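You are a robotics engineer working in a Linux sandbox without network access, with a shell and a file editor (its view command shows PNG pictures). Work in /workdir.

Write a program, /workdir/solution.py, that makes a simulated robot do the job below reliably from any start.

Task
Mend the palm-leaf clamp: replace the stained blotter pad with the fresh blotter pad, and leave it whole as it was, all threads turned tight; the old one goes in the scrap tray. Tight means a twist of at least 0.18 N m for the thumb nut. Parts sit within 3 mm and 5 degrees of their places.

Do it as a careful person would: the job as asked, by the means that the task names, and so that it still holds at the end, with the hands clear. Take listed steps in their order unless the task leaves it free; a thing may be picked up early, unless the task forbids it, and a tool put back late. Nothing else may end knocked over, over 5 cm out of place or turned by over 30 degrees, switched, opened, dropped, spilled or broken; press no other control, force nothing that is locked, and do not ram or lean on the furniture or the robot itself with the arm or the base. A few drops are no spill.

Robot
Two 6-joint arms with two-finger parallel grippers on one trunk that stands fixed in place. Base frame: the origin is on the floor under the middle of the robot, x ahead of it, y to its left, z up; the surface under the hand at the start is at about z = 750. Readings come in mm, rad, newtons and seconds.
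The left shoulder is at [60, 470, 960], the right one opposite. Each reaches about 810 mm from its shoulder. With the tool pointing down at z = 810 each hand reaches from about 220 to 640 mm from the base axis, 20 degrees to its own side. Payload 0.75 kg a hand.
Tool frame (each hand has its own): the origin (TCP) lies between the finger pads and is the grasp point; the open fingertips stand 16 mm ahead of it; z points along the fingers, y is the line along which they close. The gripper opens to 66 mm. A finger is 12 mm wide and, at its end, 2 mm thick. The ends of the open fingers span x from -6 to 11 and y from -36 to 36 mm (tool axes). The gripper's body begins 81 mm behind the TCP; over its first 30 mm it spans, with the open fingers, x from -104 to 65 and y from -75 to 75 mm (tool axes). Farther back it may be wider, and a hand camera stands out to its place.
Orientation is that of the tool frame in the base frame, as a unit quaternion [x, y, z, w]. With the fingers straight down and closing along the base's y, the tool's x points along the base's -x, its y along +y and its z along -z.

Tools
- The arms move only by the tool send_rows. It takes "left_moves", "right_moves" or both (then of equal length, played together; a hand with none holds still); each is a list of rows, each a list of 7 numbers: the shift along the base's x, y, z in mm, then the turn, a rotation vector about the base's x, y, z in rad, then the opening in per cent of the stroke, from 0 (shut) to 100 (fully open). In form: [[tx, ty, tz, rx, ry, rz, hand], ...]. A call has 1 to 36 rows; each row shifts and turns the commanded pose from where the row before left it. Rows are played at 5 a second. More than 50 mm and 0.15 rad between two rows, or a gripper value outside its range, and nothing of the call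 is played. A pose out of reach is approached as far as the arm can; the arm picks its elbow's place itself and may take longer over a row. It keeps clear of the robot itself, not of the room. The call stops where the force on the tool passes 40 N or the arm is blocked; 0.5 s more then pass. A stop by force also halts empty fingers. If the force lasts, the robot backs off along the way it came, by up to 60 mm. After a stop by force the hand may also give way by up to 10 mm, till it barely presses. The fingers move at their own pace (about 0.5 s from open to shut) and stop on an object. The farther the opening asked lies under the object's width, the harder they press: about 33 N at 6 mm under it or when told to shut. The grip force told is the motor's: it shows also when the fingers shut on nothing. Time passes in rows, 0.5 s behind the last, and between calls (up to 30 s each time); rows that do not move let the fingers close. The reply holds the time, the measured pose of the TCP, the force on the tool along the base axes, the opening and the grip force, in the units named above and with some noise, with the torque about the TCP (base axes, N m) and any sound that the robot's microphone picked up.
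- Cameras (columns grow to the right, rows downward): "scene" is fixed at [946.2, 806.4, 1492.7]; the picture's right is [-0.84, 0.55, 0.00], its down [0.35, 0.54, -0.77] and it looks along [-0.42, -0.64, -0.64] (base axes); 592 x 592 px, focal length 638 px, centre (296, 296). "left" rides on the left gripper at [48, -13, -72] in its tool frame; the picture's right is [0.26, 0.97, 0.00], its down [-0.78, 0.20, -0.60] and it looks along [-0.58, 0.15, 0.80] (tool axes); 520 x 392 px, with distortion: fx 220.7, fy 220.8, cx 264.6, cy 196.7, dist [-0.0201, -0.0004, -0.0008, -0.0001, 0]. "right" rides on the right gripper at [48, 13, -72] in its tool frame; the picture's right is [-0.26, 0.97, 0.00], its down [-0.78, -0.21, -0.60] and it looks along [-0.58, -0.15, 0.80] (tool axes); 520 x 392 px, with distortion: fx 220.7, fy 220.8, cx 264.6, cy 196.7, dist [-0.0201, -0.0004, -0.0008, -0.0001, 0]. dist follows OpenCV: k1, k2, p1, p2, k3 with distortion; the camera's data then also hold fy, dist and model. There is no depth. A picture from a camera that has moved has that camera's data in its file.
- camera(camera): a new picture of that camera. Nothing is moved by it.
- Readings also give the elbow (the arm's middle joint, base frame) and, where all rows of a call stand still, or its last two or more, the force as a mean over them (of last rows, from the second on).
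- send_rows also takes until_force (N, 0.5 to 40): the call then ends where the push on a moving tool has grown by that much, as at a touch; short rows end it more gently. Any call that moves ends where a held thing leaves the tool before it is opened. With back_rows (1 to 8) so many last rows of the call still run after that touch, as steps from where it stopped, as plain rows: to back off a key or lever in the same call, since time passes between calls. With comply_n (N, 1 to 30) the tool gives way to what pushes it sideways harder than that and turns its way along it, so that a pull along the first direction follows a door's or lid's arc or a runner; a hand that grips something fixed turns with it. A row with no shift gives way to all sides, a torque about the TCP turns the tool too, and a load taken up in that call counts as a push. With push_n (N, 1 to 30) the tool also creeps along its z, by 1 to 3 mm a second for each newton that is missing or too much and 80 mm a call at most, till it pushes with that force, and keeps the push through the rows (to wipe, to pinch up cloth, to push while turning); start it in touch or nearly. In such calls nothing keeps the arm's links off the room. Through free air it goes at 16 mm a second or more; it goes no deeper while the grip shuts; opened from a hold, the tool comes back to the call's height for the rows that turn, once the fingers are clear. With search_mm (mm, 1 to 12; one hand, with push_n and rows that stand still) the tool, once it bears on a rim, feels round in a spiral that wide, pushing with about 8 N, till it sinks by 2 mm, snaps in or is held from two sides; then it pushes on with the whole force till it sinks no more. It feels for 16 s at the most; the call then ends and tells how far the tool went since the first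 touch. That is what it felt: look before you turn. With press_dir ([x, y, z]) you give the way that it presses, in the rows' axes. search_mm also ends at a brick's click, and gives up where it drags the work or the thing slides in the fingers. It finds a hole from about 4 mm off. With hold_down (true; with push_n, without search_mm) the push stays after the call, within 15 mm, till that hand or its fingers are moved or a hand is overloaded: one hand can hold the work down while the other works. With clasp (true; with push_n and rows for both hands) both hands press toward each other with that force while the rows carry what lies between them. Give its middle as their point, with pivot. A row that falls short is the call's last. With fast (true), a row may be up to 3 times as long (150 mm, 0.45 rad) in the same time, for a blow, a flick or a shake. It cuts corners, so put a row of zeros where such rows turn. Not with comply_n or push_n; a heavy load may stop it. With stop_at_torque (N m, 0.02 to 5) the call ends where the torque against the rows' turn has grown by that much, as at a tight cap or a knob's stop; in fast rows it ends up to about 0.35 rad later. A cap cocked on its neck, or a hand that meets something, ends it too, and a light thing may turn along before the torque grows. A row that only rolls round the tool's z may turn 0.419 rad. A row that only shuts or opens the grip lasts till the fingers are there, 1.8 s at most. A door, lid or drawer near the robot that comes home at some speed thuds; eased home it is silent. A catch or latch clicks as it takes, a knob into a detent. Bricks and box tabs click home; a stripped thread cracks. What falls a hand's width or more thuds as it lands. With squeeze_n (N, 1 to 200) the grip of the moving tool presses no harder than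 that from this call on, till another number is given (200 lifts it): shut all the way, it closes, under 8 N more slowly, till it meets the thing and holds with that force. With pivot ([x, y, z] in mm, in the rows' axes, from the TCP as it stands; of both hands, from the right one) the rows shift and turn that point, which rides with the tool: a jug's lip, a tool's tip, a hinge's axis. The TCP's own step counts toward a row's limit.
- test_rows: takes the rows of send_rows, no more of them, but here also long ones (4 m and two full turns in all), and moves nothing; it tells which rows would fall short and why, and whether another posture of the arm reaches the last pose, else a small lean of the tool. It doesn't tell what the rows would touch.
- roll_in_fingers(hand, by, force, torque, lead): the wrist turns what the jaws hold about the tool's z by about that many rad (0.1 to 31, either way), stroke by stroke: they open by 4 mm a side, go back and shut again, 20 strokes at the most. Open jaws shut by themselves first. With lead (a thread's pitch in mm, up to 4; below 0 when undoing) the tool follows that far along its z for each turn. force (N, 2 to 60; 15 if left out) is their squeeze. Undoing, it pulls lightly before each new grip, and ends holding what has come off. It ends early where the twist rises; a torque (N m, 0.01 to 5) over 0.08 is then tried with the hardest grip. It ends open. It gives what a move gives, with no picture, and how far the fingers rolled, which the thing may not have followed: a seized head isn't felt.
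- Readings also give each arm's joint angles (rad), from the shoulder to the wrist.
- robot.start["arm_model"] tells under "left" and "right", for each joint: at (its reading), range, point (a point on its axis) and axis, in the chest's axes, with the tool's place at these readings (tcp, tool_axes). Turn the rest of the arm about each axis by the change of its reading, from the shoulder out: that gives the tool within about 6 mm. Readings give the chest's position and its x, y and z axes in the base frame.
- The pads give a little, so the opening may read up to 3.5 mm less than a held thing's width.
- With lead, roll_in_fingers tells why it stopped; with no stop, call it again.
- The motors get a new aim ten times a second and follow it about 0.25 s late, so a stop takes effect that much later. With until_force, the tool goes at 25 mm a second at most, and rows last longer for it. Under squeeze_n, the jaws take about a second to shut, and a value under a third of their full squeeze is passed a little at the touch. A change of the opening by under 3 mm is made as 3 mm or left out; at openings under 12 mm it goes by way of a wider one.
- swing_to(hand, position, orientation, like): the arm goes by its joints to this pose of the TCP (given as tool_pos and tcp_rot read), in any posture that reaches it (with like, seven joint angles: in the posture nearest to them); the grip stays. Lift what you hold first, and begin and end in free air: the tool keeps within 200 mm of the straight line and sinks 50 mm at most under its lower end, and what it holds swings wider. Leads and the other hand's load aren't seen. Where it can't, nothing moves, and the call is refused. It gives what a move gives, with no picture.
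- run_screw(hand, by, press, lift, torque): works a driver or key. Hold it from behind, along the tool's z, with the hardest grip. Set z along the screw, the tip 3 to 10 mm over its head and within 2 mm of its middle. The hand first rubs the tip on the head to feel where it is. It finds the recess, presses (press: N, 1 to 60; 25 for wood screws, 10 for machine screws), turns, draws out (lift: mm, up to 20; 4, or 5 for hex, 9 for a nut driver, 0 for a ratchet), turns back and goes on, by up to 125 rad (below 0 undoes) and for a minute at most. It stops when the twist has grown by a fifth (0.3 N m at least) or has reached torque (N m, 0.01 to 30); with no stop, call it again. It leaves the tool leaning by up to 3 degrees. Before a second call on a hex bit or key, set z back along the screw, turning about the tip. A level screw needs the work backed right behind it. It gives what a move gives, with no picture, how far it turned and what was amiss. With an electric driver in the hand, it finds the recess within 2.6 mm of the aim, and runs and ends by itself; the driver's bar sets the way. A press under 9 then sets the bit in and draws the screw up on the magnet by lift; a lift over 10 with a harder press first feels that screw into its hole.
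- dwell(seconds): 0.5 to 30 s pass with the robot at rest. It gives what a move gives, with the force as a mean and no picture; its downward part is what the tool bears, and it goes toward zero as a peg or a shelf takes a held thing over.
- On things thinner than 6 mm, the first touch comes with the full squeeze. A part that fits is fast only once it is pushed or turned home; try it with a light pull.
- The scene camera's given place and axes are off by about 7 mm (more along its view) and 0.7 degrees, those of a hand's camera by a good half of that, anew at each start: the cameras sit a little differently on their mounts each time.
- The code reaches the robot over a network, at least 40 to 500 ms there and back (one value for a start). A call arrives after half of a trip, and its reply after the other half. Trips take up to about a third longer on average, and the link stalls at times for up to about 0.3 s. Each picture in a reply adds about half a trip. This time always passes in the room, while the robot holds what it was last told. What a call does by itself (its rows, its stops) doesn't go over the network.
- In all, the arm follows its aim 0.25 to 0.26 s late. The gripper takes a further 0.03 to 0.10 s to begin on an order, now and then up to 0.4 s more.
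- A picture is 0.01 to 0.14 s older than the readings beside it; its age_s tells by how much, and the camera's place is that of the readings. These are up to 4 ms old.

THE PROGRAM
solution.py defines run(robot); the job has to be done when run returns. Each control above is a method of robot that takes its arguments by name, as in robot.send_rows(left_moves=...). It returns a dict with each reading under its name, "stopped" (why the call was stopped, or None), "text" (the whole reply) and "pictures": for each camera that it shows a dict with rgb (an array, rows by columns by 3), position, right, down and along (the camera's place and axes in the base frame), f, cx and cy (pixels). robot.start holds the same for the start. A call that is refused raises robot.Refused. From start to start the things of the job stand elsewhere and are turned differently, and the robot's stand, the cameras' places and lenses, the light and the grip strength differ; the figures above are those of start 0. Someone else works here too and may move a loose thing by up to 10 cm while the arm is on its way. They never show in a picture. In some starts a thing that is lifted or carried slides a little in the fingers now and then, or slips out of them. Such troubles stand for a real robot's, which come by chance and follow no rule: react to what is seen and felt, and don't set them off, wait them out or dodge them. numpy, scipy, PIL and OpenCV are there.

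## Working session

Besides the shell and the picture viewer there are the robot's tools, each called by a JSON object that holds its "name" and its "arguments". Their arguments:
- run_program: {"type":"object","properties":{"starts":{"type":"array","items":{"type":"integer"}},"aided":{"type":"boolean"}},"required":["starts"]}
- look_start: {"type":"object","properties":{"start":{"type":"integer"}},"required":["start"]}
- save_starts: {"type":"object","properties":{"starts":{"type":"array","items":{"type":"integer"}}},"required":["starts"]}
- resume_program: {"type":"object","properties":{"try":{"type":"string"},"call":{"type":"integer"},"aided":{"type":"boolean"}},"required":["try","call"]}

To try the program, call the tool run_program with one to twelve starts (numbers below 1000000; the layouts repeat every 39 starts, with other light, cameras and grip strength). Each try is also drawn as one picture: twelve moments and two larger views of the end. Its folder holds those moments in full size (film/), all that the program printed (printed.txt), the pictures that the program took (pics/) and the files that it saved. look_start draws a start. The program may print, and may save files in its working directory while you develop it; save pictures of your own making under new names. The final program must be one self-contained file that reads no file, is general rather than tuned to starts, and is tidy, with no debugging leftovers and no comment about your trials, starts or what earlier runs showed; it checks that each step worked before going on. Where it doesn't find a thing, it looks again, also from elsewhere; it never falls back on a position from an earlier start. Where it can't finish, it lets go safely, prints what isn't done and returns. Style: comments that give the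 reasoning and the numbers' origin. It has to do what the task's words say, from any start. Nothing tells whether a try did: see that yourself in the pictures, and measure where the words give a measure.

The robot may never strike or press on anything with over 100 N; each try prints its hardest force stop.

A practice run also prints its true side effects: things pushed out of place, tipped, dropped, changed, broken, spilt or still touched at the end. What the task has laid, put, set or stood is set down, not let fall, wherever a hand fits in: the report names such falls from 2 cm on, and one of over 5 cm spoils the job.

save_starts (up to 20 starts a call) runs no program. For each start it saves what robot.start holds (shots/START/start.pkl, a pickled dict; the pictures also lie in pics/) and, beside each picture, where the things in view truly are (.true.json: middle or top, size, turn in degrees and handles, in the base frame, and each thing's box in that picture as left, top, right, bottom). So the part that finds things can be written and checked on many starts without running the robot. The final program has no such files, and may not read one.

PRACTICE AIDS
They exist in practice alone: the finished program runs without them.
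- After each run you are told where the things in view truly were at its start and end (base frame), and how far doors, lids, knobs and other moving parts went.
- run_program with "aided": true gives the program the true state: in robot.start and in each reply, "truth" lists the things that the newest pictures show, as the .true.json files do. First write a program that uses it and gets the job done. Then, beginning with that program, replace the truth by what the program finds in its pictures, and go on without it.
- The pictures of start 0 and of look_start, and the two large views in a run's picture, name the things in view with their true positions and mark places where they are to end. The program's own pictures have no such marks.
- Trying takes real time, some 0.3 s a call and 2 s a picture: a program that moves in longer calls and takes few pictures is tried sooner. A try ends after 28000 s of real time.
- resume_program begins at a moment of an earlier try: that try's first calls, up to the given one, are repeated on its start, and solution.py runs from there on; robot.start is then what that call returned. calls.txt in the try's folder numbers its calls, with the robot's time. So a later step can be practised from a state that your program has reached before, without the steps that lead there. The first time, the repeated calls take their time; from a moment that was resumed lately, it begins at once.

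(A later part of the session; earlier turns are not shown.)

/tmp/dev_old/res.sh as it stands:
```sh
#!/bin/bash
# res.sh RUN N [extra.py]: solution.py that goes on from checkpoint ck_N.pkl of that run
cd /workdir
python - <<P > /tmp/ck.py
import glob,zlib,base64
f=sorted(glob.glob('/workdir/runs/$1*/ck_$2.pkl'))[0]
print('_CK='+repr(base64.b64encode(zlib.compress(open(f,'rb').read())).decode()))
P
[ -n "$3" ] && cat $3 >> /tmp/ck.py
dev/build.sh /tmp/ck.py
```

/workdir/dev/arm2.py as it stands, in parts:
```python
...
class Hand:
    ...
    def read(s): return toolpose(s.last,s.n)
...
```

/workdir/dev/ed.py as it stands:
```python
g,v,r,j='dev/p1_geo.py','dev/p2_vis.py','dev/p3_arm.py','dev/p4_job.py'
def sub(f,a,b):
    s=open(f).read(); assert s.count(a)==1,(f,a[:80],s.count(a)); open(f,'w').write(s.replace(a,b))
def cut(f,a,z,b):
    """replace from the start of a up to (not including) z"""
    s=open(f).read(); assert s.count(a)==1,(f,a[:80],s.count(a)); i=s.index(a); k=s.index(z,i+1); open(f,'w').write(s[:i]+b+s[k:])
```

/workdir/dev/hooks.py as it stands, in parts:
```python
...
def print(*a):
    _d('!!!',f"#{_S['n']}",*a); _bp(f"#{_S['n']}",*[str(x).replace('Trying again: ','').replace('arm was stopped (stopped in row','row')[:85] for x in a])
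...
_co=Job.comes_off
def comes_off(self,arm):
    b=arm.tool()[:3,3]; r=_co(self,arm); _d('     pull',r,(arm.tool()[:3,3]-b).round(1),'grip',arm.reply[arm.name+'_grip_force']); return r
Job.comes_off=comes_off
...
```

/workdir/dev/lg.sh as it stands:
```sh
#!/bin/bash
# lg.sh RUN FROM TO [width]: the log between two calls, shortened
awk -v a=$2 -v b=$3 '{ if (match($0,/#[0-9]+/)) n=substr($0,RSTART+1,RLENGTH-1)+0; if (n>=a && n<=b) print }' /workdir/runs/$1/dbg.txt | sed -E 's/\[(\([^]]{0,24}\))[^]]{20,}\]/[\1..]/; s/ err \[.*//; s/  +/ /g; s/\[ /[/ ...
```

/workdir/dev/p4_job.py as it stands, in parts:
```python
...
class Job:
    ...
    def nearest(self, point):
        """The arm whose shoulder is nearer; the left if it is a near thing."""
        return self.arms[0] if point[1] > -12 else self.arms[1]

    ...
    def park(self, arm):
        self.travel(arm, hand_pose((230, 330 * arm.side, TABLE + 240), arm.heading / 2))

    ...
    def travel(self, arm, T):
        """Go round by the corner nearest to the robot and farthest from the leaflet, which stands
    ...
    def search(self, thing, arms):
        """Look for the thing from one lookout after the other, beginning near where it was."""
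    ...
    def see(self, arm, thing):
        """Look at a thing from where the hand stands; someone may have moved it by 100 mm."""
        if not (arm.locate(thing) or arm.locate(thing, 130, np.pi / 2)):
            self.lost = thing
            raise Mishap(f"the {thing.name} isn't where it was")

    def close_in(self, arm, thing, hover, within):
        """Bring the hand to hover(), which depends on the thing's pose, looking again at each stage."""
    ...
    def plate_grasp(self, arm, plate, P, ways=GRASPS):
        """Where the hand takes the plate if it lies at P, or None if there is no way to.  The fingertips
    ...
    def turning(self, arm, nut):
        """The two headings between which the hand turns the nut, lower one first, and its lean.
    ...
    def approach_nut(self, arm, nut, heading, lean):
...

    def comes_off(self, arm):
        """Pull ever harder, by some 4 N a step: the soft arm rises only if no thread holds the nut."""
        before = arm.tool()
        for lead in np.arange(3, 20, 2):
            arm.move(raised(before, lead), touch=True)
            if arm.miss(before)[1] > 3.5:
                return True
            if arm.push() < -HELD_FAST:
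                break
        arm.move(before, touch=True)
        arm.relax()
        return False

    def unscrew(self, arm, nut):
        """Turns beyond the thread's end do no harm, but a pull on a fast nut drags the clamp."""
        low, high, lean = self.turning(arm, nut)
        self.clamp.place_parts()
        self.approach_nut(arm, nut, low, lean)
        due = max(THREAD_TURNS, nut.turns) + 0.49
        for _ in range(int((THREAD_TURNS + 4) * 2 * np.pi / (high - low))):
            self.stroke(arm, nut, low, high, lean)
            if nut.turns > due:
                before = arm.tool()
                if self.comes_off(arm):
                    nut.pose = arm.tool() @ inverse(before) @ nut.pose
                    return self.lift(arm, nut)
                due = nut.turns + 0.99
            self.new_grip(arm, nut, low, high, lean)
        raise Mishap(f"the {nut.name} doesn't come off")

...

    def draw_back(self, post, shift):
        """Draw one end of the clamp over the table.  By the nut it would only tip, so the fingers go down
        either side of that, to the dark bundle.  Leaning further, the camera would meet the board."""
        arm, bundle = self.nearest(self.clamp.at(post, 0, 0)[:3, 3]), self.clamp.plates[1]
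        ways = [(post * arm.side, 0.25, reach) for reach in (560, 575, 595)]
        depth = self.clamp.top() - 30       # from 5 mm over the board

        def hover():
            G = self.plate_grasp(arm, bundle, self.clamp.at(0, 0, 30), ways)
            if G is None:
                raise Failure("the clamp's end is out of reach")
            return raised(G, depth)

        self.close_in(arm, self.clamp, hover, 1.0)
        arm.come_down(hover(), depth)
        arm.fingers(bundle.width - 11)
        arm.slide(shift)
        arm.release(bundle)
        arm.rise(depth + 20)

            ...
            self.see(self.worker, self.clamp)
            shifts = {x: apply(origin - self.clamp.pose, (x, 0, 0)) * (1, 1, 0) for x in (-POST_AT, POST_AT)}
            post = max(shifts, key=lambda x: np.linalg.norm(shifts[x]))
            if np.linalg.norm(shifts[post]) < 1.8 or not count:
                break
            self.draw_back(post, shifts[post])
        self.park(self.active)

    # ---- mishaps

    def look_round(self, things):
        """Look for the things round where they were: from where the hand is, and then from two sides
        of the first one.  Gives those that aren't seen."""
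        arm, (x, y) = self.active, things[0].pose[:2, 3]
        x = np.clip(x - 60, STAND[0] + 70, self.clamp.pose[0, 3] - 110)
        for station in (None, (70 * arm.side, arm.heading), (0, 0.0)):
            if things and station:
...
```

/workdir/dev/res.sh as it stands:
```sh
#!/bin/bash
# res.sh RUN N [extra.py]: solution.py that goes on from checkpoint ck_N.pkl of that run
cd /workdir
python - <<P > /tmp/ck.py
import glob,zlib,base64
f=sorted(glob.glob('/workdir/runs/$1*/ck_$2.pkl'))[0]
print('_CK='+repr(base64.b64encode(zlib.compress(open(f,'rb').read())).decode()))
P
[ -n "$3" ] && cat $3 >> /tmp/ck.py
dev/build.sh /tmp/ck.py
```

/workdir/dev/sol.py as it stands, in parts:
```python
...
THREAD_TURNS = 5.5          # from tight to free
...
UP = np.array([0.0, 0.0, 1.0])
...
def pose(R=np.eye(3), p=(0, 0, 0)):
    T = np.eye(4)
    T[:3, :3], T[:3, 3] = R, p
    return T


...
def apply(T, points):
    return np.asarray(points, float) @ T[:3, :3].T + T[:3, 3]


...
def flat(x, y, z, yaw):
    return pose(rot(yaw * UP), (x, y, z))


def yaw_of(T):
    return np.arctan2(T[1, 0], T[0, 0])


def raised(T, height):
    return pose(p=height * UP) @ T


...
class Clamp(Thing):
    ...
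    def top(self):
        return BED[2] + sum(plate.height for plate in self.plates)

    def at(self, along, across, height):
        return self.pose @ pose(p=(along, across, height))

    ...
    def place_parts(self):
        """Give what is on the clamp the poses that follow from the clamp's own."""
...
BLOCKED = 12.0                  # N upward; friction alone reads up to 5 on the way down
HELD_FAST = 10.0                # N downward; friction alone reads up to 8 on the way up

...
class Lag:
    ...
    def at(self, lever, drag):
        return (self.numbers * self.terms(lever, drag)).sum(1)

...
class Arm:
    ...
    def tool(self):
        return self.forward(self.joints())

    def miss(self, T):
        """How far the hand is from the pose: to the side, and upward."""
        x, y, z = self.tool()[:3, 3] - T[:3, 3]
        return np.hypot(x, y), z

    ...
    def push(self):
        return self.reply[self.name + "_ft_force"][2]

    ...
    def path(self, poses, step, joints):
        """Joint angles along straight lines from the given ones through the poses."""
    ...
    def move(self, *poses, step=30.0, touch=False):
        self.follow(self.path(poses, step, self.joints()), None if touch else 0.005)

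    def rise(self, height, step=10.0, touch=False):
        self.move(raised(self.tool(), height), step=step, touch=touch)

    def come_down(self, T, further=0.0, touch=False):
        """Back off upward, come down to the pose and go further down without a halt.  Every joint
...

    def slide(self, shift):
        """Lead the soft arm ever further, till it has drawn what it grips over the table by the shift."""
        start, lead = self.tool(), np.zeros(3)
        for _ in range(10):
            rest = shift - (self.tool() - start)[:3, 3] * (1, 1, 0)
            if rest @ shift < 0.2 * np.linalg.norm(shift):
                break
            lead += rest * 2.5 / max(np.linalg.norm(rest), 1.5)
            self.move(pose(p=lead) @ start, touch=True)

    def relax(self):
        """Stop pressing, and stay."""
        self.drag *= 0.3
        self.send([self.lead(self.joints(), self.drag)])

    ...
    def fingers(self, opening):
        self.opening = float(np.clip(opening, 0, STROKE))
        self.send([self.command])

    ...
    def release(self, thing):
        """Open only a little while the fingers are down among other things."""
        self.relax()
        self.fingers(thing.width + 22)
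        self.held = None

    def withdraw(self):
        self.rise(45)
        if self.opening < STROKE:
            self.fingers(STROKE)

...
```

{"name": "resume_program", "arguments": {"try": "030_start76", "call": 818, "aided": true}}

```text
start 76: the program ran to its end; ended at 2002 s after 255 calls; force stops 0; side effects: none; picture: runs/031_start76/film.png
truly, at the start (base frame, mm): blotter pad middle [510.0, 115.0, 770.0], turned -90.0 degrees; dark leaf bundle middle [510.0, 115.0, 781.0], turned -90.0 degrees; fresh blotter pad middle [638.0, -149.0, 755.0], turned -89.0 degrees; pale leaf bundle middle [510.0, 115.0, 804.0], turned -90.0 degrees; blotter pad middle [510.0, 115.0, 816.0], turned -90.0 degrees; clamp board middle [510.0, 115.0, 829.0], turned -90.0 degrees; thumb nut middle [510.0, 180.0, 845.0], turned -90.0 degrees; thumb nut middle [510.0, 50.0, 845.0], turned -90.0 degrees; stained blotter pad middle [510.0, 115.0, 793.0], turned -90.0 degrees; scrap top [480.0, -225.0, 754.0], turned -90.0 degrees; scrap tray middle [480.0, -225.0, 761.0], turned -90.0 degrees; clamp bed middle [510.0, 115.0, 797.0], turned -90.0 degrees
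truly, at the end (base frame, mm): blotter pad middle [505.0, 118.0, 770.0], turned -91.0 degrees; dark leaf bundle middle [505.0, 118.0, 781.0], turned -91.0 degrees; fresh blotter pad middle [505.0, 119.0, 793.0], turned -91.0 degrees; pale leaf bundle middle [507.0, 118.0, 804.0], turned -91.0 degrees; blotter pad middle [506.0, 119.0, 816.0], turned -92.0 degrees; clamp board middle [506.0, 118.0, 829.0], turned -91.0 degrees; thumb nut middle [508.0, 183.0, 845.0], turned 178.0 degrees; thumb nut middle [505.0, 53.0, 845.0], turned 116.0 degrees; stained blotter pad middle [479.0, -227.0, 759.0], turned -90.0 degrees; scrap top [480.0, -225.0, 754.0], turned -90.0 degrees; scrap tray middle [480.0, -225.0, 761.0], turned -90.0 degrees; leaflet middle [531.0, 513.0, 883.0], turned -94.0 degrees; clamp bed middle [506.0, 118.0, 797.0], turned -91.0 degrees
#858 the hand doesn't come to rest over the clamp.
#897 the hand doesn't come to rest over the clamp.
#940 the hand doesn't come to rest over the clamp.
#983 the hand doesn't come to rest over the clamp.
#1026 the hand doesn't come to rest over the clamp.
#1069 the hand doesn't come to rest over the clamp.
#1069 Giving up: 6 tries weren't enough.  Not done: set the clamp straight and look it over
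END 2001.6
```

```bash
cd /workdir; dev/lg.sh 031_start76 818 860 150
```

```text
=== #818 t=None STEP set the clamp straight and look it over
 #819 move l [515. 145. 909.] miss [0.4 0.8 -0.7] [0.1 0. 0.1] F [-14.2, 10.8, -3.1] r 582
 #820 see l clamp [(0.99, 0)] OK [514.6 116.6 750. ] 88.4 true [506.0, 118.0, 797.0] -91.0 0
 #821 move l [502. 63. 901.] miss [1.1 -1.3 1.2] [-0.1 -0.1 -0.1] F [-9.2, 8.2, 0.1] r 596
 #822 see l clamp [(1.0, 0)] OK [515.7 115.4 750. ] 88.2 true [506.0, 118.0, 797.0] -91.0 0
 #823 down l [510. 57. 859.] miss [-0.1 -0.5 0.2] [-0.1 -0.1 0. ] F [1.8, -1.8, 1.2] r 595
 #824 down l [510. 57. 859.] miss [0. -0.9 -0.8] [-0. -0.1 -0.1] F [5.0, -4.8, 0.3] r 596
 #825 down l [510. 57. 859.] miss [0. 0.5 0.4] [0.1 -0.1 -0.3] F [-5.3, 4.8, -0.9] r 596
 #826 down l [510. 57. 859.] miss [-0.3 0.7 1.8] [0.1 -0.1 0. ] F [-10.4, 10.3, -2.0] r 596
 #827 down l [510. 57. 859.] miss [0.1 -0.4 1.2] [-0.2 -0.2 -0.1] F [1.3, -1.2, 2.0] r 595
 #828 see l clamp [(0.98, 0)] OK [515.7 115.5 750. ] 88.2 true [506.0, 118.0, 797.0] -91.0 0
 #829 down l [510. 57. 859.] miss [0.9 0.1 2.1] [-0.2 -0.2 -0.1] F [4.7, -3.9, 0.9] r 596
 #830 down l [510. 57. 859.] miss [1.1 0.3 0.7] [0. 0. 0.] F [4.5, -3.0, 2.4] r 595
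 #831 down l [510. 57. 859.] miss [0.9 0.6 2.2] [-0.1 -0.1 -0.3] F [-15.0, 13.0, -1.1] r 595
 #832 down l [510. 57. 859.] miss [-0.1 -1.1 -1.7] [-0.1 0.1 0.2] F [4.2, -4.2, 1.5] r 595
 #833 down l [510. 57. 859.] miss [0.4 -0.5 -1.1] [0. 0. 0.] F [8.4, -9.0, 1.9] r 596
 #834 see l clamp [(1.0, 0)] OK [515.8 115.5 750. ] 88.1 true [506.0, 118.0, 797.0] -91.0 0
 #835 down l [510. 57. 859.] miss [-1.3 0.5 -1.1] [0.2 0.2 -0. ] F [-4.1, 3.6, -0.1] r 595
 #836 down l [510. 57. 859.] miss [-0.2 0.2 -1.4] [0. 0. 0.] F [0.3, -0.5, 0.1] r 596
 #837 down l [510. 57. 859.] miss [-0.2 0.5 -0.3] [0. 0.1 -0.1] F [-6.4, 5.9, -0.6] r 596
 #838 down l [510. 57. 859.] miss [0.5 -0.2 0.4] [-0.1 -0. 0.2] F [1.6, -2.1, 0.9] r 595
 #839 down l [510. 57. 859.] miss [-0.2 -0.7 0.2] [0. -0. -0.1] F [0.7, -0.5, 1.7] r 596
 #840 see l clamp [(1.0, 0)] OK [515.6 115.1 750. ] 88.2 true [506.0, 118.0, 797.0] -91.0 0
 #841 down l [510. 56. 859.] miss [0.2 1.1 -1. ] [-0.1 -0. 0.3] F [9.9, -9.0, 2.0] r 596
 #842 down l [510. 56. 859.] miss [-0.4 0.6 0.1] [0.1 -0. -0.1] F [8.2, -7.6, 1.1] r 595
 #843 down l [510. 56. 859.] miss [-0.7 0.7 1.8] [-0.1 0.1 0. ] F [-0.8, 0.5, 1.4] r 596
 #844 down l [510. 56. 859.] miss [-1.2 0.7 -0.4] [0.4 0.2 -0.2] F [-12.7, 11.3, -0.6] r 595
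 #845 down l [510. 56. 859.] miss [0.7 -0.1 -1.3] [0. 0.1 -0. ] F [-2.8, 2.3, -1.3] r 595
 #846 see l clamp [(1.0, 0)] OK [515.9 114.9 750. ] 88.1 true [506.0, 118.0, 797.0] -91.0 0
 #847 down l [510. 56. 859.] miss [0. -0.8 0.5] [-0. 0. -0.1] F [0.4, -0.9, 1.1] r 595
 #848 down l [510. 56. 859.] miss [-0.1 -0.5 0.9] [0. -0.2 0.1] F [6.8, -6.4, 1.8] r 595
 #849 down l [510. 56. 859.] miss [-0.1 -0.1 -1.4] [-0.1 -0. 0. ] F [-1.5, 1.7, -0.6] r 596
 #850 down l [510. 56. 859.] miss [1. 0.1 -1.9] [0.1 0. -0.1] F [7.7, -6.7, 1.2] r 596
 #851 down l [510. 56. 859.] miss [-0.9 0.2 -1.6] [0.1 0.2 -0.1] F [1.7, -1.4, 0.5] r 595
 #852 see l clamp [(0.97, 0)] OK [515.6 115.1 750. ] 88.2 true [506.0, 118.0, 797.0] -91.0 0
 #853 down l [510. 56. 859.] miss [-0.7 -0.1 0.7] [0.1 -0. -0. ] F [-5.2, 4.7, -0.1] r 596
 #854 down l [510. 56. 859.] miss [0.6 -0.7 1.8] [-0.1 -0.2 -0. ] F [-9.2, 7.5, 0.0] r 595
 #855 down l [510. 56. 859.] miss [0.1 0.2 -0.7] [-0.2 0.1 0.2] F [-4.0, 2.9, -0.7] r 596
 #856 down l [510. 56. 859.] miss [-0.3 0. -0.6] [-0. 0.1 -0. ] F [-7.8, 7.0, -1.8] r 596
 #857 down l [510. 56. 859.] miss [0.1 -0.8 -0. ] [-0. -0.1 -0. ] F [0.1, -0.1, 0.1] r 596
 #858 see l clamp [(0.98, 0)] OK [516. 115. 750.] 88.1 true [506.0, 118.0, 797.0] -91.0 0
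!!! #858 Trying again: the hand doesn't come to rest over the clamp.
```

```bash
cd /workdir; cat > /tmp/e3.py <<'E'
import sys; sys.path.insert(0,'dev')
from ed import *
cut(j,'''    def draw_back(self, post, shift):''','''    # ---- mishaps''','''    def draw_back(self, shift, yaw):
        """Draw the clamp over the table, with the fingers square to this yaw.  By a nut it would only tip, so
        they go down between the nuts to the dark bundle, which leaves the camera 15 mm over them."""
        arm, bundle = self.worker, self.clamp.plates[1]

        def hover():
            P = flat(*self.clamp.at(0, 0, self.clamp.top())[:3, 3], yaw)
            return self.plate_grasp(arm, bundle, P, [(0, 0, 591), (20, 0, np.inf)])

        self.close_in(arm, self.clamp, hover, 1.0)
        arm.come_down(hover(), self.clamp.top() - 28)
        arm.fingers(bundle.width - 11)
        arm.slide(shift)
        arm.release(bundle)
        arm.rise(self.clamp.top())

    def finish(self):
        """Turning the nuts makes the clamp creep over the table.  Seen from the same pose as at first, that
        shows to about 1 mm."""
        origin, station, error = self.origin
        for count in range(4, -1, -1):
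            self.travel(self.worker, station)
            self.worker.error = error
            self.see(self.worker, self.clamp)
            shift = (origin - self.clamp.pose)[:3, 3] * (1, 1, 0)
            if np.linalg.norm(shift) < 1.5 or not count:
                break
            self.draw_back(shift, yaw_of(origin))
        self.park(self.active)

''')
E
python /tmp/e3.py; dev/res.sh 030_start76 818
```

```text
(no output)
```

{"name": "resume_program", "arguments": {"try": "030_start76", "call": 818, "aided": true}}

```text
start 76: the program ran to its end; ended at 1673 s after 121 calls; force stops 6, the hardest at 40 N; side effects: none; picture: runs/032_start76/film.png
truly, at the start (base frame, mm): blotter pad middle [510.0, 115.0, 770.0], turned -90.0 degrees; dark leaf bundle middle [510.0, 115.0, 781.0], turned -90.0 degrees; fresh blotter pad middle [638.0, -149.0, 755.0], turned -89.0 degrees; pale leaf bundle middle [510.0, 115.0, 804.0], turned -90.0 degrees; blotter pad middle [510.0, 115.0, 816.0], turned -90.0 degrees; clamp board middle [510.0, 115.0, 829.0], turned -90.0 degrees; thumb nut middle [510.0, 180.0, 845.0], turned -90.0 degrees; thumb nut middle [510.0, 50.0, 845.0], turned -90.0 degrees; stained blotter pad middle [510.0, 115.0, 793.0], turned -90.0 degrees; scrap top [480.0, -225.0, 754.0], turned -90.0 degrees; scrap tray middle [480.0, -225.0, 761.0], turned -90.0 degrees; clamp bed middle [510.0, 115.0, 797.0], turned -90.0 degrees
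truly, at the end (base frame, mm): blotter pad middle [505.0, 118.0, 770.0], turned -91.0 degrees; dark leaf bundle middle [506.0, 118.0, 781.0], turned -91.0 degrees; fresh blotter pad middle [506.0, 119.0, 793.0], turned -91.0 degrees; pale leaf bundle middle [507.0, 118.0, 804.0], turned -91.0 degrees; blotter pad middle [506.0, 119.0, 816.0], turned -92.0 degrees; clamp board middle [506.0, 118.0, 829.0], turned -91.0 degrees; thumb nut middle [508.0, 183.0, 845.0], turned 178.0 degrees; thumb nut middle [505.0, 53.0, 845.0], turned 116.0 degrees; stained blotter pad middle [479.0, -227.0, 759.0], turned -90.0 degrees; scrap top [480.0, -225.0, 754.0], turned -90.0 degrees; scrap tray middle [480.0, -225.0, 761.0], turned -90.0 degrees; leaflet middle [531.0, 513.0, 883.0], turned -94.0 degrees; clamp bed middle [507.0, 118.0, 797.0], turned -91.0 degrees
#834 the left row 1 (left hand): the force on the tool passed its limit at 40 N (the readi
#856 the left row 1 (left hand): the force on the tool passed its limit at 40 N (the readi
#874 the left row 1 (left hand): the force on the tool passed its limit at 40 N (the readi
#893 the left row 1 (left hand): the force on the tool passed its limit at 40 N (the readi
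#915 the left row 1 (left hand): the force on the tool passed its limit at 40 N (the readi
#933 the left row 1 (left hand): the force on the tool passed its limit at 40 N (the readi
#933 Giving up: 6 tries weren't enough.  Not done: set the clamp straight and look it over
END 1672.5
```

```bash
cd /workdir; dev/lg.sh 032_start76 818 960 130 | grep -av ' down l'
```

```text
=== #818 t=None STEP set the clamp straight and look it over
 #819 move l [515. 145. 909.] miss [0.4 0.8 -0.7] [0.1 0. 0.1] F [-14.2, 10.8, -3.1] r 582
 #820 see l clamp [(1.0, 0)] OK [514.5 116.7 750. ] 88.5 true [506.0, 118.0, 797.0] -91.0 0
 #821 move l [515. 117. 904.] miss [0.3 -1. 0.8] [-0.1 -0. -0.1] F [6.3, -5.2, 3.1] r 593
 #822 see l clamp [(1.0, 0)] OK [515. 116.1 750. ] 88.3 true [506.0, 118.0, 797.0] -91.0 0
 #826 see l clamp [(0.98, 0)] OK [515.3 115.6 750. ] 88.3 true [506.0, 118.0, 797.0] -91.0 0
 slide [3.75 -3.37 -0. ]
 #830 move* l [516. 113. 798.] miss [-1.4 1.4 -0. ] [0.2 0.3 -0.1] F [-15.2, 13.5, 2.5] r 580
 #831 move* l [518. 111. 798.] miss [-2.9 2.9 -0.4] [0.7 0.7 -0.3] F [-20.1, 16.3, 3.6] r 583
 #832 move* l [520. 109. 798.] miss [-4.6 4.4 -0.6] [0.9 1.2 -0.3] F [-21.1, 18.2, 6.1] r 585
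 #833 move* l [522. 108. 798.] miss [-5.9 5.8 -0.9] [1.3 1.6 -0.6] F [-28.2, 24.5, 8.6] r 587
 STOP 834 stopped in row 1 (left hand): the force on the tool passed its limit at 40 N (the readings
 #834 move* l [524. 106. 798.] miss [-8.2 7.8 -0.9] [1.5 1.8 -0.6] F [-0.6, 0.4, 2.3] r 590
!!! #834 Trying again: the left arm was stopped (stopped in row 1 (left hand): the force on the tool passed its limit at 40 N (the
 #837 move l [516. 114. 858.] miss [3.1 -3.2 8. ] [-0.9 -1.1 -0.1] F [1.7, -1.4, -5.4] r 594
 #838 move l [510. 117. 916.] miss [3.9 -4.6 9.8] [-0.9 -1. 0. ] F [-0.5, 1.0, -5.5] r 596
 #840 move l [515. 145. 909.] miss [-0.5 2.2 -3.6] [0.1 0.1 -0.1] F [13.3, -10.3, -0.4] r 582
 #841 see l clamp [(1.0, 0)] OK [514.4 117.2 750. ] 88.5 true [506.0, 118.0, 797.0] -91.0 0
 #842 move l [514. 117. 904.] miss [-1.3 0.2 -0.4] [0.2 0.2 -0.1] F [-0.9, 0.6, 2.7] r 593
 #843 see l clamp [(1.0, 0)] OK [515. 115.9 750. ] 88.4 true [506.0, 118.0, 797.0] -91.0 0
 #849 see l clamp [(0.95, 0)] OK [515.1 115.5 750. ] 88.4 true [506.0, 118.0, 797.0] -91.0 0
 slide [3.83 -3.81 0. ]
 #853 move* l [517. 113. 800.] miss [-1.4 1.4 -0.1] [0.2 0.3 0. ] F [-18.6, 16.0, 2.7] r 580
 #854 move* l [518. 111. 800.] miss [-3.3 3.1 -0.4] [0.6 0.7 -0.1] F [-21.4, 18.1, 5.6] r 582
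 #855 move* l [520. 110. 800.] miss [-4.9 4.6 -0.7] [1. 1.1 -0.3] F [-24.8, 21.8, 7.2] r 585
 STOP 856 stopped in row 1 (left hand): the force on the tool passed its limit at 40 N (the readings
 #856 move* l [522. 108. 800.] miss [-7.1 6.3 -0.9] [1.5 1.7 -0.5] F [-2.1, 2.5, 2.6] r 587
!!! #856 Trying again: the left arm was stopped (stopped in row 1 (left hand): the force on the tool passed its limit at 40 N (the
 #859 move l [515. 114. 860.] miss [4.3 -4.1 8.2] [-0.7 -0.9 -0.2] F [-1.1, 0.1, -5.6] r 593
 #860 move l [510. 117. 916.] miss [3.1 -2.6 3.9] [-0.5 -0.5 -0.3] F [2.4, -1.5, -3.6] r 595
 #862 move l [515. 145. 909.] miss [1.5 -0.6 -4.6] [0.2 0. -0.1] F [17.6, -13.4, 0.7] r 582
 #863 see l clamp [(0.99, 0)] OK [514.2 116.9 750. ] 88.5 true [506.0, 118.0, 797.0] -91.0 0
 #864 move l [514. 117. 904.] miss [0.1 -0.8 0.5] [0. 0.1 -0. ] F [-14.8, 13.2, -3.0] r 593
 #865 see l clamp [(1.0, 0)] OK [515.2 116.1 750. ] 88.4 true [506.0, 118.0, 797.0] -91.0 0
 #867 see l clamp [(0.93, 0)] OK [515.3 115.7 750. ] 88.4 true [506.0, 118.0, 797.0] -91.0 0
 slide [4.06 -3.54 -0. ]
 #871 move* l [517. 113. 801.] miss [-1.6 1.3 -0.1] [0.4 0.4 0.1] F [-19.3, 15.1, 2.0] r 580
 #872 move* l [519. 111. 801.] miss [-3.4 2.8 -0.2] [0.7 0.8 -0. ] F [-22.8, 17.8, 5.2] r 583
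 #873 move* l [520. 109. 801.] miss [-5. 4.1 -0.5] [1.1 1.3 -0.3] F [-26.8, 23.1, 7.9] r 585
 STOP 874 stopped in row 1 (left hand): the force on the tool passed its limit at 40 N (the readings
 #874 move* l [522. 108. 801.] miss [-7.4 5.8 -0.7] [1.4 1.8 -0.5] F [-4.3, 2.6, 0.9] r 588
!!! #874 Trying again: the left arm was stopped (stopped in row 1 (left hand): the force on the tool passed its limit at 40 N (the
 #877 move l [515. 113. 860.] miss [3.9 -2.9 8.2] [-0.8 -1.2 0. ] F [-0.1, 0.2, -5.3] r 593
 #878 move l [511. 117. 916.] miss [3.7 -3.7 7.7] [-0.7 -1.1 0. ] F [0.1, -0.5, -4.4] r 596
 #880 move l [515. 145. 909.] miss [1.3 2. -3.1] [0.2 0. -0.1] F [17.9, -13.3, 1.7] r 582
 #881 see l clamp [(0.99, 0)] OK [514.2 117.3 750. ] 88.6 true [506.0, 118.0, 797.0] -91.0 0
 #882 move l [514. 117. 904.] miss [-0.5 -1.2 0.4] [0.1 0.2 -0. ] F [0.1, -0.6, 1.3] r 592
 #883 see l clamp [(1.0, 0)] OK [514.7 116. 750. ] 88.5 true [506.0, 118.0, 797.0] -91.0 0
 #886 see l clamp [(1.0, 0)] OK [514.9 115.7 750. ] 88.5 true [506.0, 118.0, 797.0] -91.0 0
 slide [4.04 -3.88 0. ]
 #890 move* l [517. 112. 802.] miss [-1.4 1.4 -0. ] [0.2 0.2 -0. ] F [-18.4, 15.3, 3.4] r 582
 #891 move* l [519. 110. 802.] miss [-3.1 3. -0.3] [0.5 0.6 -0.1] F [-22.6, 18.5, 5.5] r 584
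 #892 move* l [521. 109. 802.] miss [-4.7 4.3 -0.6] [1.1 1.2 -0.4] F [-27.8, 23.1, 6.5] r 587
 STOP 893 stopped in row 1 (left hand): the force on the tool passed its limit at 40 N (the readings
 #893 move* l [522. 107. 802.] miss [-7.1 6.1 -0.8] [1.5 1.7 -0.6] F [5.2, -4.4, 4.4] r 589
!!! #893 Trying again: the left arm was stopped (stopped in row 1 (left hand): the force on the tool passed its limit at 40 N (the
 #896 move l [515. 113. 862.] miss [3.5 -2.9 7.7] [-0.9 -1.2 0. ] F [1.2, -0.2, -6.3] r 595
 #897 move l [511. 117. 916.] miss [3.8 -3.5 7.3] [-0.9 -1. -0. ] F [0.0, -0.2, -4.6] r 596
 #899 move l [515. 145. 909.] miss [0.3 1.2 -4.2] [-0.1 0.1 -0.3] F [17.3, -13.3, 1.0] r 582
 #900 see l clamp [(1.0, 0)] OK [514.1 117. 750. ] 88.6 true [506.0, 118.0, 797.0] -91.0 0
 #901 move l [514. 117. 904.] miss [-1.5 0.1 -1.2] [0.3 0.1 -0.1] F [-6.8, 5.9, 0.6] r 592
 #902 see l clamp [(1.0, 0)] OK [515. 115.8 750. ] 88.5 true [506.0, 118.0, 797.0] -91.0 0
 #908 see l clamp [(0.98, 0)] OK [514.9 115.6 750. ] 88.5 true [506.0, 118.0, 797.0] -91.0 0
 slide [4.12 -3.65 0. ]
 #912 move* l [517. 113. 802.] miss [-1.1 1.3 -0.1] [0.2 0.2 0.1] F [-19.1, 15.6, 3.8] r 581
 #913 move* l [518. 111. 802.] miss [-2.8 2.8 -0.3] [0.5 0.7 -0.1] F [-22.2, 18.5, 5.5] r 583
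 #914 move* l [520. 110. 802.] miss [-4.5 4.4 -0.6] [1. 1.1 -0.2] F [-25.7, 21.5, 6.1] r 585
 STOP 915 stopped in row 1 (left hand): the force on the tool passed its limit at 40 N (the readings
 #915 move* l [522. 108. 802.] miss [-6.7 6.1 -0.8] [1.5 1.7 -0.5] F [-1.9, 1.5, 2.2] r 588
!!! #915 Trying again: the left arm was stopped (stopped in row 1 (left hand): the force on the tool passed its limit at 40 N (the
 #918 move l [515. 114. 862.] miss [4.3 -3.3 8.7] [-0.7 -0.9 -0.2] F [-0.7, -0.6, -6.1] r 594
 #919 move l [510. 118. 915.] miss [3.3 -2.2 3.9] [-0.2 -0.4 -0.1] F [-0.6, -0.2, -5.0] r 596
 #921 move l [515. 145. 909.] miss [2.2 2.3 -4.1] [0.3 0.1 -0.1] F [17.4, -13.5, 0.7] r 582
 #922 see l clamp [(1.0, 0)] OK [514.4 116.8 750. ] 88.6 true [507.0, 118.0, 797.0] -91.0 0
 #923 move l [514. 117. 904.] miss [-0.7 0.6 -1.3] [0.2 0.4 -0.3] F [-12.8, 10.9, -1.2] r 593
 #924 see l clamp [(1.0, 0)] OK [514.9 116.3 750. ] 88.5 true [507.0, 118.0, 797.0] -91.0 0
 #926 see l clamp [(0.93, 0)] OK [515.1 115.5 750. ] 88.5 true [507.0, 118.0, 797.0] -91.0 0
 slide [3.91 -3.38 0. ]
 #930 move* l [517. 113. 797.] miss [-1.4 1.2 0.4] [0.2 0.3 -0.1] F [-16.5, 13.7, 2.0] r 581
 #931 move* l [519. 112. 797.] miss [-3.1 2.6 0.1] [0.8 1. -0.4] F [-22.1, 18.3, 2.8] r 583
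 #932 move* l [520. 110. 797.] miss [-5. 4.1 -0.1] [1. 1.1 -0.3] F [-21.8, 17.6, 5.6] r 585
 STOP 933 stopped in row 1 (left hand): the force on the tool passed its limit at 40 N (the readings
 #933 move* l [522. 108. 797.] miss [-7.1 5.7 -0.3] [1.5 1.6 -0.6] F [5.4, -5.5, 3.9] r 588
!!! #933 Trying again: the left arm was stopped (stopped in row 1 (left hand): the force on the tool passed its limit at 40 N (the
!!! #933 Giving up: 6 tries weren't enough. Not done: set the clamp straight and look it over.
#933 t=1659.7 give_up []
 #936 move l [515. 114. 857.] miss [3.5 -4.1 9.6] [-1.1 -0.8 0.1] F [-0.2, 0.5, -4.6] r 593
 #937 move l [491. 131. 986.] miss [4.5 -4.3 11.9] [-0.9 -0.9 -0.1] F [9.0, -7.2, -0.6] r 596
 #939 move l [230. 330. 990.] miss [-0.3 -0.2 3. ] [-0.2 -0.6 -0.4] F [5.5, -4.2, 1.8] r 318
END 1672.5 4.97331856
```

```bash
cd /workdir
cat > dev/pull.py <<'E'
import sys,glob,re,numpy as np
for f in sorted(glob.glob(f'/workdir/runs/{sys.argv[1]}*/dbg.txt')):
    L=open(f,errors='ignore').read().split('\n'); step=''
    for i,l in enumerate(L):
        if 'STEP' in l: step=l.split('STEP ')[1][:5]
        if l.startswith('     pull'):
            k=i-1; S=[]
            while 'move*' in L[k]:
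                m=re.search(r'miss \[(.*?)\].*F \[(.*?)\] r (\d+)',L[k]); S.insert(0,(np.array(m[1].split(),float),np.array(m[2].split(','),float),m[3])); k-=1
            free='True' in l
            if not free: S=S[:-1]
            print(f.split('/')[-2][9:],step,'free' if free else 'HELD','r',S[0][2],' | '.join(f"{s[0][2]+3+2*n:.1f} x{s[0][0]:.1f} {s[1][2]:.0f}N" for n,s in enumerate(S)))
E
python dev/pull.py 030 | sort -k3,3 -k2,2 -k5,5n
```

```text
69 take  free r 435 2.3 x-0.7 -6N | 5.4 x-0.2 -6N
71 take  free r 441 3.7 x-0.4 -6N
49 take  free r 468 1.7 x-0.8 -6N | 2.8 x-1.5 -6N | 6.8 x-0.5 -4N
82 take  free r 470 2.0 x-1.5 -6N | 5.0 x0.5 -6N
82 take  free r 470 3.0 x-0.0 -5N | 4.7 x0.5 -6N
40 take  free r 505 1.6 x-0.4 -5N | 3.8 x-0.2 -7N
69 take  free r 518 3.6 x0.8 -6N
50 take  free r 523 1.8 x-0.6 -6N | 3.5 x0.0 -6N | 4.8 x-0.7 -3N
89 take  free r 523 2.5 x0.5 -4N | 3.9 x-0.2 -3N
71 take  free r 524 3.1 x0.6 -3N | 4.7 x0.2 -4N
73 take  free r 529 1.3 x0.2 -5N | 2.6 x-0.7 -5N | 4.4 x-0.1 -4N
77 take  free r 534 1.8 x-0.3 -5N | 2.9 x-0.5 -5N | 6.1 x0.3 -3N
48 take  free r 538 3.4 x-0.4 -5N | 3.7 x0.3 -1N
41 take  free r 545 1.0 x-0.7 -6N | 2.3 x-0.5 -6N | 4.9 x0.3 -5N
76 take  free r 553 1.0 x0.1 -6N | 2.0 x-0.9 -6N | 3.1 x-1.4 -7N | 6.5 x-1.1 -5N
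73 take  free r 555 2.8 x0.1 -3N | 2.5 x-0.1 -2N | 3.1 x-0.7 -4N | 5.3 x-0.2 -5N
49 take  free r 559 2.4 x-0.0 -5N | 3.8 x-0.4 -5N
82 take  free r 560 1.4 x-0.8 -3N | 3.9 x-0.9 -5N
41 take  free r 578 2.0 x-0.8 -1N | 2.0 x-1.4 -3N | 3.0 x-1.7 -4N | 6.5 x-1.2 -4N
77 take  free r 578 0.5 x-0.9 -2N | 2.5 x-1.9 -3N | 3.6 x-2.1 -5N
48 take  free r 580 4.9 x0.2 -3N
40 take  free r 581 1.8 x-0.1 -1N | 4.5 x-0.2 -3N
76 take  free r 581 1.1 x-0.0 -3N | 1.2 x-0.0 -4N | 2.6 x-1.1 -4N | 3.1 x-1.1 -4N | 6.2 x-1.1 -5N
50 take  free r 582 2.2 x0.8 -2N | 2.4 x-1.0 -3N | 3.4 x-0.4 -4N | 6.6 x-0.4 -5N
89 take  free r 582 1.6 x-0.1 -1N | 4.2 x-1.2 -5N
69 screw HELD r 431 0.2 x-0.3 -14N
49 screw HELD r 469 0.3 x-2.9 -15N
82 screw HELD r 470 0.2 x-0.9 -14N
40 screw HELD r 505 0.2 x-0.2 -11N
69 screw HELD r 515 0.3 x-0.1 -10N
50 screw HELD r 526 0.3 x-1.9 -15N
89 screw HELD r 526 0.1 x-0.3 -11N
73 screw HELD r 528 0.2 x-1.8 -16N
77 screw HELD r 533 0.3 x-1.4 -11N
48 screw HELD r 535 0.6 x-1.1 -13N
41 screw HELD r 545 0.1 x-0.1 -6N | 0.3 x-1.6 -14N
73 screw HELD r 555 0.3 x-0.4 -12N
76 screw HELD r 555 0.0 x-0.2 -11N
49 screw HELD r 558 0.3 x-0.9 -10N
82 screw HELD r 560 0.6 x-1.3 -10N
40 screw HELD r 579 0.1 x-0.2 -5N | 0.9 x-3.1 -15N
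76 screw HELD r 579 -0.4 x-0.7 -8N | -0.4 x-0.8 -8N | -0.2 x-1.7 -13N
89 screw HELD r 579 0.1 x-0.0 -7N | 0.1 x-0.1 -10N | 0.1 x-0.1 -14N
50 screw HELD r 580 0.0 x0.0 -6N | 0.1 x-0.4 -14N
77 screw HELD r 581 0.2 x-1.8 -13N
41 screw HELD r 582 0.2 x-0.3 -11N
48 screw HELD r 583 0.4 x-0.2 -7N | 0.4 x0.2 1N | 0.5 x0.1 -4N | 0.6 x0.0 -8N | 0.7 x-1.2 -11N
89 screw free r 577 0.1 x-0.9 -4N | 1.1 x-0.5 -5N | 4.0 x-0.2 -5N
89 screw free r 579 1.0 x-0.2 -1N | 1.1 x-0.7 -4N | 4.0 x-0.1 -4N
89 screw free r 579 2.1 x0.9 -2N | 2.3 x-0.4 -2N | 1.2 x-0.7 -1N | 5.9 x0.1 -3N
89 screw free r 579 5.3 x1.2 -2N
89 screw free r 581 1.1 x-0.1 -3N | 6.0 x-0.5 -4N
89 screw free r 581 1.6 x-0.6 -3N | 3.5 x-0.1 -5N | 6.1 x0.1 -6N
89 screw free r 581 3.8 x0.3 0N
```

```bash
cd /workdir; cat > /tmp/e3.py <<'E'
import sys; sys.path.insert(0,'dev')
from ed import *
cut(r,'''    def slide(self, shift):''','''    def relax(self):''','''    def slide(self, shift):
        """Lead the soft arm ever further, till it has drawn what it grips over the table by the shift.  It
        bears some of the weight meanwhile, at about 3 N for each mm of lead, and stays well short of 40 N."""
        start, lead = self.tool(), np.zeros(3)
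        for _ in range(12):
            lead[2] += np.clip((self.push() + HELD_FAST + 3) / 3, -2, 3)
            self.move(pose(p=lead) @ start, touch=True)
            rest = shift - (self.tool() - start)[:3, 3] * (1, 1, 0)
            if rest @ shift < 0.3 * np.linalg.norm(shift) or np.linalg.norm(self.reply[self.name + "_ft_force"]) > 29:
                break
            lead += rest * 1.5 / max(np.linalg.norm(rest), 1.5)

''')
cut(j,'''    def comes_off(self, arm):''','''        arm.move(before, touch=True)''','''    def comes_off(self, arm, limit=HELD_FAST):
        """Pull ever harder, by some 3 N a step: the soft arm rises only if no thread holds the nut.
        From about 13 N on, the clamp's end gets so light that it shifts."""
        before = arm.tool()
        for lead in np.arange(1.0, 18):
            arm.move(raised(before, lead), touch=True)
            if arm.miss(before)[1] > 3.5:
                return True
            if arm.push() < -limit:
                break
''')
sub(j,'''                if self.comes_off(arm):
                    nut.pose''','''                if self.comes_off(arm, HELD_FAST + 2 * (nut.turns - THREAD_TURNS)):     # the arm may be a stiff one
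                    nut.pose''')
sub(r,'''HELD_FAST = 10.0                # N downward; friction alone reads up to 8 on the way up''','''HELD_FAST = 9.0                 # N downward; friction alone reads up to 8 on the way up''')
E
python /tmp/e3.py; sed -i 's/^def comes_off(self,arm):/def comes_off(self,arm,*a):/; s/r=_co(self,arm);/r=_co(self,arm,*a);/' dev/hooks.py; dev/res.sh 030_start76 818
```

```text
(no output)
```

{"name": "resume_program", "arguments": {"try": "030_start76", "call": 818, "aided": true}}

```text
start 76: the program ran to its end; ended at 1595 s after 82 calls; force stops 0; side effects: none; picture: runs/033_start76/film.png
truly, at the start (base frame, mm): blotter pad middle [510.0, 115.0, 770.0], turned -90.0 degrees; dark leaf bundle middle [510.0, 115.0, 781.0], turned -90.0 degrees; fresh blotter pad middle [638.0, -149.0, 755.0], turned -89.0 degrees; pale leaf bundle middle [510.0, 115.0, 804.0], turned -90.0 degrees; blotter pad middle [510.0, 115.0, 816.0], turned -90.0 degrees; clamp board middle [510.0, 115.0, 829.0], turned -90.0 degrees; thumb nut middle [510.0, 180.0, 845.0], turned -90.0 degrees; thumb nut middle [510.0, 50.0, 845.0], turned -90.0 degrees; stained blotter pad middle [510.0, 115.0, 793.0], turned -90.0 degrees; scrap top [480.0, -225.0, 754.0], turned -90.0 degrees; scrap tray middle [480.0, -225.0, 761.0], turned -90.0 degrees; clamp bed middle [510.0, 115.0, 797.0], turned -90.0 degrees
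truly, at the end (base frame, mm): blotter pad middle [504.0, 118.0, 770.0], turned -91.0 degrees; dark leaf bundle middle [504.0, 118.0, 781.0], turned -91.0 degrees; fresh blotter pad middle [504.0, 119.0, 793.0], turned -91.0 degrees; pale leaf bundle middle [506.0, 118.0, 804.0], turned -91.0 degrees; blotter pad middle [505.0, 119.0, 816.0], turned -91.0 degrees; clamp board middle [505.0, 119.0, 829.0], turned -91.0 degrees; thumb nut middle [506.0, 183.0, 845.0], turned 179.0 degrees; thumb nut middle [504.0, 53.0, 845.0], turned 116.0 degrees; stained blotter pad middle [479.0, -227.0, 759.0], turned -90.0 degrees; scrap top [480.0, -225.0, 754.0], turned -90.0 degrees; scrap tray middle [480.0, -225.0, 761.0], turned -90.0 degrees; leaflet middle [531.0, 513.0, 883.0], turned -94.0 degrees; clamp bed middle [505.0, 118.0, 797.0], turned -91.0 degrees
END 1595.2
```

```bash
cd /workdir; dev/lg.sh 033_start76 818 960 130 | grep -av ' down l' | head -70
```

```text
=== #818 t=None STEP set the clamp straight and look it over
 #819 move l [515. 145. 909.] miss [0.4 0.8 -0.7] [0.1 0. 0.1] F [-14.2, 10.8, -3.1] r 582
 #820 see l clamp [(1.0, 0)] OK [514.5 116.7 750. ] 88.5 true [506.0, 118.0, 797.0] -91.0 0
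 #821 move l [515. 117. 904.] miss [0.3 -1. 0.8] [-0.1 -0. -0.1] F [6.3, -5.2, 3.1] r 593
 #822 see l clamp [(1.0, 0)] OK [515. 116.2 750. ] 88.3 true [506.0, 118.0, 797.0] -91.0 0
 #827 see l clamp [(0.97, 0)] OK [515.2 115.4 750. ] 88.3 true [506.0, 118.0, 797.0] -91.0 0
 slide [3.75 -3.37 -0. ]
 #831 move* l [515. 114. 804.] miss [-0. -0.1 -3.1] [0.1 0.1 -0.1] F [-2.8, 2.2, -11.8] r 578
 #832 move* l [516. 113. 805.] miss [-1. 0.9 -3. ] [0.1 0.2 -0.1] F [-15.2, 13.5, -7.7] r 580
 #833 move* l [517. 112. 806.] miss [-2.2 2.2 -4.4] [0.4 0.6 -0.2] F [-16.2, 13.3, -2.7] r 581
 #834 move* l [518. 111. 809.] miss [-3.3 3.2 -7.3] [0.6 0.8 -0.2] F [-18.0, 15.4, -3.8] r 583
 #835 move* l [520. 110. 812.] miss [-4.2 4.2 -9.9] [0.9 1.2 -0.3] F [-19.6, 16.9, -4.6] r 585
 #836 move* l [521. 109. 814.] miss [-5.1 5.1 -12.3] [1.2 1.5 -0.4] F [-22.4, 19.3, -7.3] r 587
 slid [0.37 -0.01 0.35]
 #839 move l [514. 115. 889.] miss [-1.1 1.3 -4.1] [0.3 0.4 -0.2] F [-0.6, 0.2, -5.4] r 595
 #840 move l [515. 145. 909.] miss [1.2 0.1 -3.4] [0.3 0.3 -0.5] F [17.3, -13.7, 0.9] r 582
 #841 see l clamp [(1.0, 0)] OK [514.2 116.9 750. ] 88.5 true [506.0, 118.0, 797.0] -91.0 0
 #842 move l [514. 117. 904.] miss [-0.5 0.2 -0.2] [-0.1 0.2 0. ] F [-0.7, 1.1, 2.1] r 593
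 #843 see l clamp [(1.0, 0)] OK [514.7 116.1 750. ] 88.4 true [506.0, 118.0, 797.0] -91.0 0
 #846 see l clamp [(0.95, 0)] OK [514.9 115.7 750. ] 88.4 true [506.0, 118.0, 797.0] -91.0 0
 slide [4.04 -3.56 0. ]
 #850 move* l [515. 113. 804.] miss [0. -0.1 -3.1] [0. 0. -0.] F [-2.9, 2.4, -9.0] r 579
 #851 move* l [516. 112. 805.] miss [-1.1 0.9 -3.9] [0.2 0.2 -0.2] F [-12.4, 12.3, -7.3] r 581
 #852 move* l [517. 111. 807.] miss [-2.1 1.8 -5.5] [0.5 0.5 -0.1] F [-15.9, 14.1, -2.0] r 582
 #853 move* l [518. 110. 810.] miss [-3.1 2.8 -8.4] [0.6 0.8 -0.2] F [-17.2, 14.4, -4.3] r 584
 #854 move* l [519. 109. 812.] miss [-4.2 3.8 -10.9] [0.9 1.1 -0.1] F [-17.6, 15.2, -0.9] r 586
 #855 move* l [521. 108. 815.] miss [-5.1 4.6 -13.7] [1.4 1.7 -0.1] F [-19.8, 18.4, -5.8] r 587
 #856 move* l [522. 107. 817.] miss [-6.7 5.1 -15.6] [1.6 2. -0.2] F [-23.4, 20.6, -14.4] r 589
 slid [0.01 -0.84 0.62]
 #859 move l [512. 115. 890.] miss [-0.7 -0.5 -5.3] [0.5 0.4 -0. ] F [-0.6, 0.5, -5.1] r 595
 #860 move l [515. 145. 909.] miss [0.6 -0.8 -3.6] [0.2 0.3 -0.4] F [17.1, -14.0, 0.3] r 582
 #861 see l clamp [(1.0, 0)] OK [513.6 116.7 750. ] 88.8 true [506.0, 118.0, 797.0] -91.0 0
 #862 move l [514. 117. 904.] miss [-1.4 -0.3 -0.3] [-0.2 0.1 0.2] F [-5.7, 4.9, 0.3] r 592
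 #863 see l clamp [(0.99, 0)] OK [514.4 115.9 750. ] 88.7 true [506.0, 118.0, 797.0] -91.0 0
 #868 see l clamp [(0.97, 0)] OK [514.5 115.4 750. ] 88.7 true [506.0, 118.0, 797.0] -91.0 0
 slide [4.66 -3.33 0. ]
 #872 move* l [514. 115. 804.] miss [0. -0.1 -3.2] [0. 0. 0.] F [6.2, -4.8, -8.4] r 577
 #873 move* l [515. 114. 805.] miss [-1.2 0.8 -4.2] [-0. 0. -0.] F [-10.4, 8.9, -8.6] r 579
 #874 move* l [516. 113. 806.] miss [-2.2 1.5 -5.2] [0.2 0.3 -0.1] F [-16.9, 13.8, -2.3] r 580
 #875 move* l [518. 112. 809.] miss [-3.3 2.3 -8.2] [0.7 0.9 -0.1] F [-17.7, 14.5, -0.3] r 582
 #876 move* l [519. 112. 812.] miss [-4.9 3.2 -11.1] [0.9 1.1 -0.1] F [-5.4, 4.6, -11.6] r 584
 #877 move* l [520. 111. 812.] miss [-5.6 3.9 -10.9] [0.8 1.2 -0.2] F [-23.0, 18.3, -6.3] r 585
 slid [0.54 -0.4 0.57]
 #880 move l [515. 115. 888.] miss [-0.5 0.8 -6.2] [0.4 0.5 -0.3] F [-1.3, 1.9, -5.1] r 595
 #881 move l [515. 145. 909.] miss [0.6 0.7 -1.5] [0.3 0.3 -0. ] F [18.1, -13.9, 0.5] r 582
 #882 see l clamp [(1.0, 0)] OK [513.4 116.9 750. ] 88.9 true [506.0, 118.0, 797.0] -91.0 0
 #883 move l [513. 117. 904.] miss [-0.3 -0.7 1.8] [-0.1 0. 0. ] F [-7.0, 5.9, 1.5] r 592
 #884 see l clamp [(1.0, 0)] OK [514.2 116.1 750. ] 88.7 true [506.0, 118.0, 797.0] -91.0 0
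 #886 see l clamp [(0.97, 0)] OK [514.3 115.6 750. ] 88.8 true [506.0, 118.0, 797.0] -91.0 0
 slide [4.85 -3.58 -0. ]
 #890 move* l [514. 115. 800.] miss [-0. -0.1 -3.1] [0.1 0.1 -0. ] F [-2.0, 1.6, -9.2] r 578
 #891 move* l [515. 114. 800.] miss [-1.6 0.8 -3.8] [0.2 0.3 -0. ] F [-15.0, 13.3, -13.8] r 579
 #892 move* l [517. 113. 800.] miss [-2.4 1.7 -3.3] [0.4 0.6 -0.1] F [-18.9, 15.4, -0.3] r 581
 #893 move* l [518. 112. 803.] miss [-3.6 2.2 -6.1] [0.8 1. -0.1] F [-21.2, 16.8, -1.9] r 582
 #894 move* l [519. 111. 806.] miss [-4.9 2.8 -9. ] [1.2 1.1 -0.2] F [-20.3, 15.7, -14.8] r 584
 slid [0.07 -0.59 0.34]
 #897 move l [514. 115. 887.] miss [-0.3 0.6 -3.3] [0.3 0.3 -0.4] F [2.2, -1.8, -4.5] r 595
 #898 move l [515. 145. 909.] miss [0.3 -0.4 -2. ] [0.2 0. -0.3] F [17.6, -13.1, 0.2] r 582
 #899 see l clamp [(1.0, 0)] OK [513.1 116.9 750. ] 89.0 true [505.0, 118.0, 797.0] -91.0 0
 #900 move l [230. 330. 990.] miss [-0.7 -0.5 3.3] [-0.4 -0.8 -0.2] F [3.9, -5.3, 2.1] r 318
END 1595.2 3.742054417
```

```bash
cd /workdir; cat > /tmp/e3.py <<'E'
import sys; sys.path.insert(0,'dev')
from ed import *
cut(r,'''    def slide(self, shift):''','''    def relax(self):''','''    def slide(self, shift):
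        """Lead the soft arm ever further, till what it grips hangs 1 mm over the table and has gone by the
        shift.  Flat on the table, it would take more force than the arm may use."""
        start, lead = self.tool(), 3 * UP
        for _ in range(14):
            self.move(pose(p=lead) @ start, touch=True)
            rest = shift + UP - (self.tool() - start)[:3, 3]
            if rest @ shift < 0.3 * np.linalg.norm(shift) or np.linalg.norm(self.reply[self.name + "_ft_force"]) > 31:
                break
            lead = lead + np.clip(rest * (0.5, 0.5, 3), (-1, -1, -1), (1, 1, 2.5))

''')
cut(j,'''    def draw_back(self, shift, yaw):''','''    # ---- mishaps''','''    def finish(self):
        """Turning the nuts makes the clamp creep over the table.  Seen from the same pose as at first, that
        shows to about 1 mm.  It is drawn back by its nuts, one end at a time."""
        origin, station, error = self.origin
        for count in range(4, -1, -1):
            self.travel(self.worker, station)
            self.worker.error = error
            self.see(self.worker, self.clamp)
            self.clamp.place_parts()
            shifts = {nut: apply(origin - self.clamp.pose, (nut.post, 0, 0)) * (1, 1, 0) for nut in self.nuts}
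            nut = max(shifts, key=lambda nut: np.linalg.norm(shifts[nut]))
            if np.linalg.norm(shifts[nut]) < 2.0 or not count:
                break
            arm = self.nearest(nut.pose[:3, 3])
            self.approach_nut(arm, nut, *self.turning(arm, nut)[1:])
            arm.slide(shifts[nut])
            arm.release(nut)
            arm.withdraw()
        self.park(self.active)

''')
E
python /tmp/e3.py; dev/res.sh 030_start76 818
```

```text
(no output)
```

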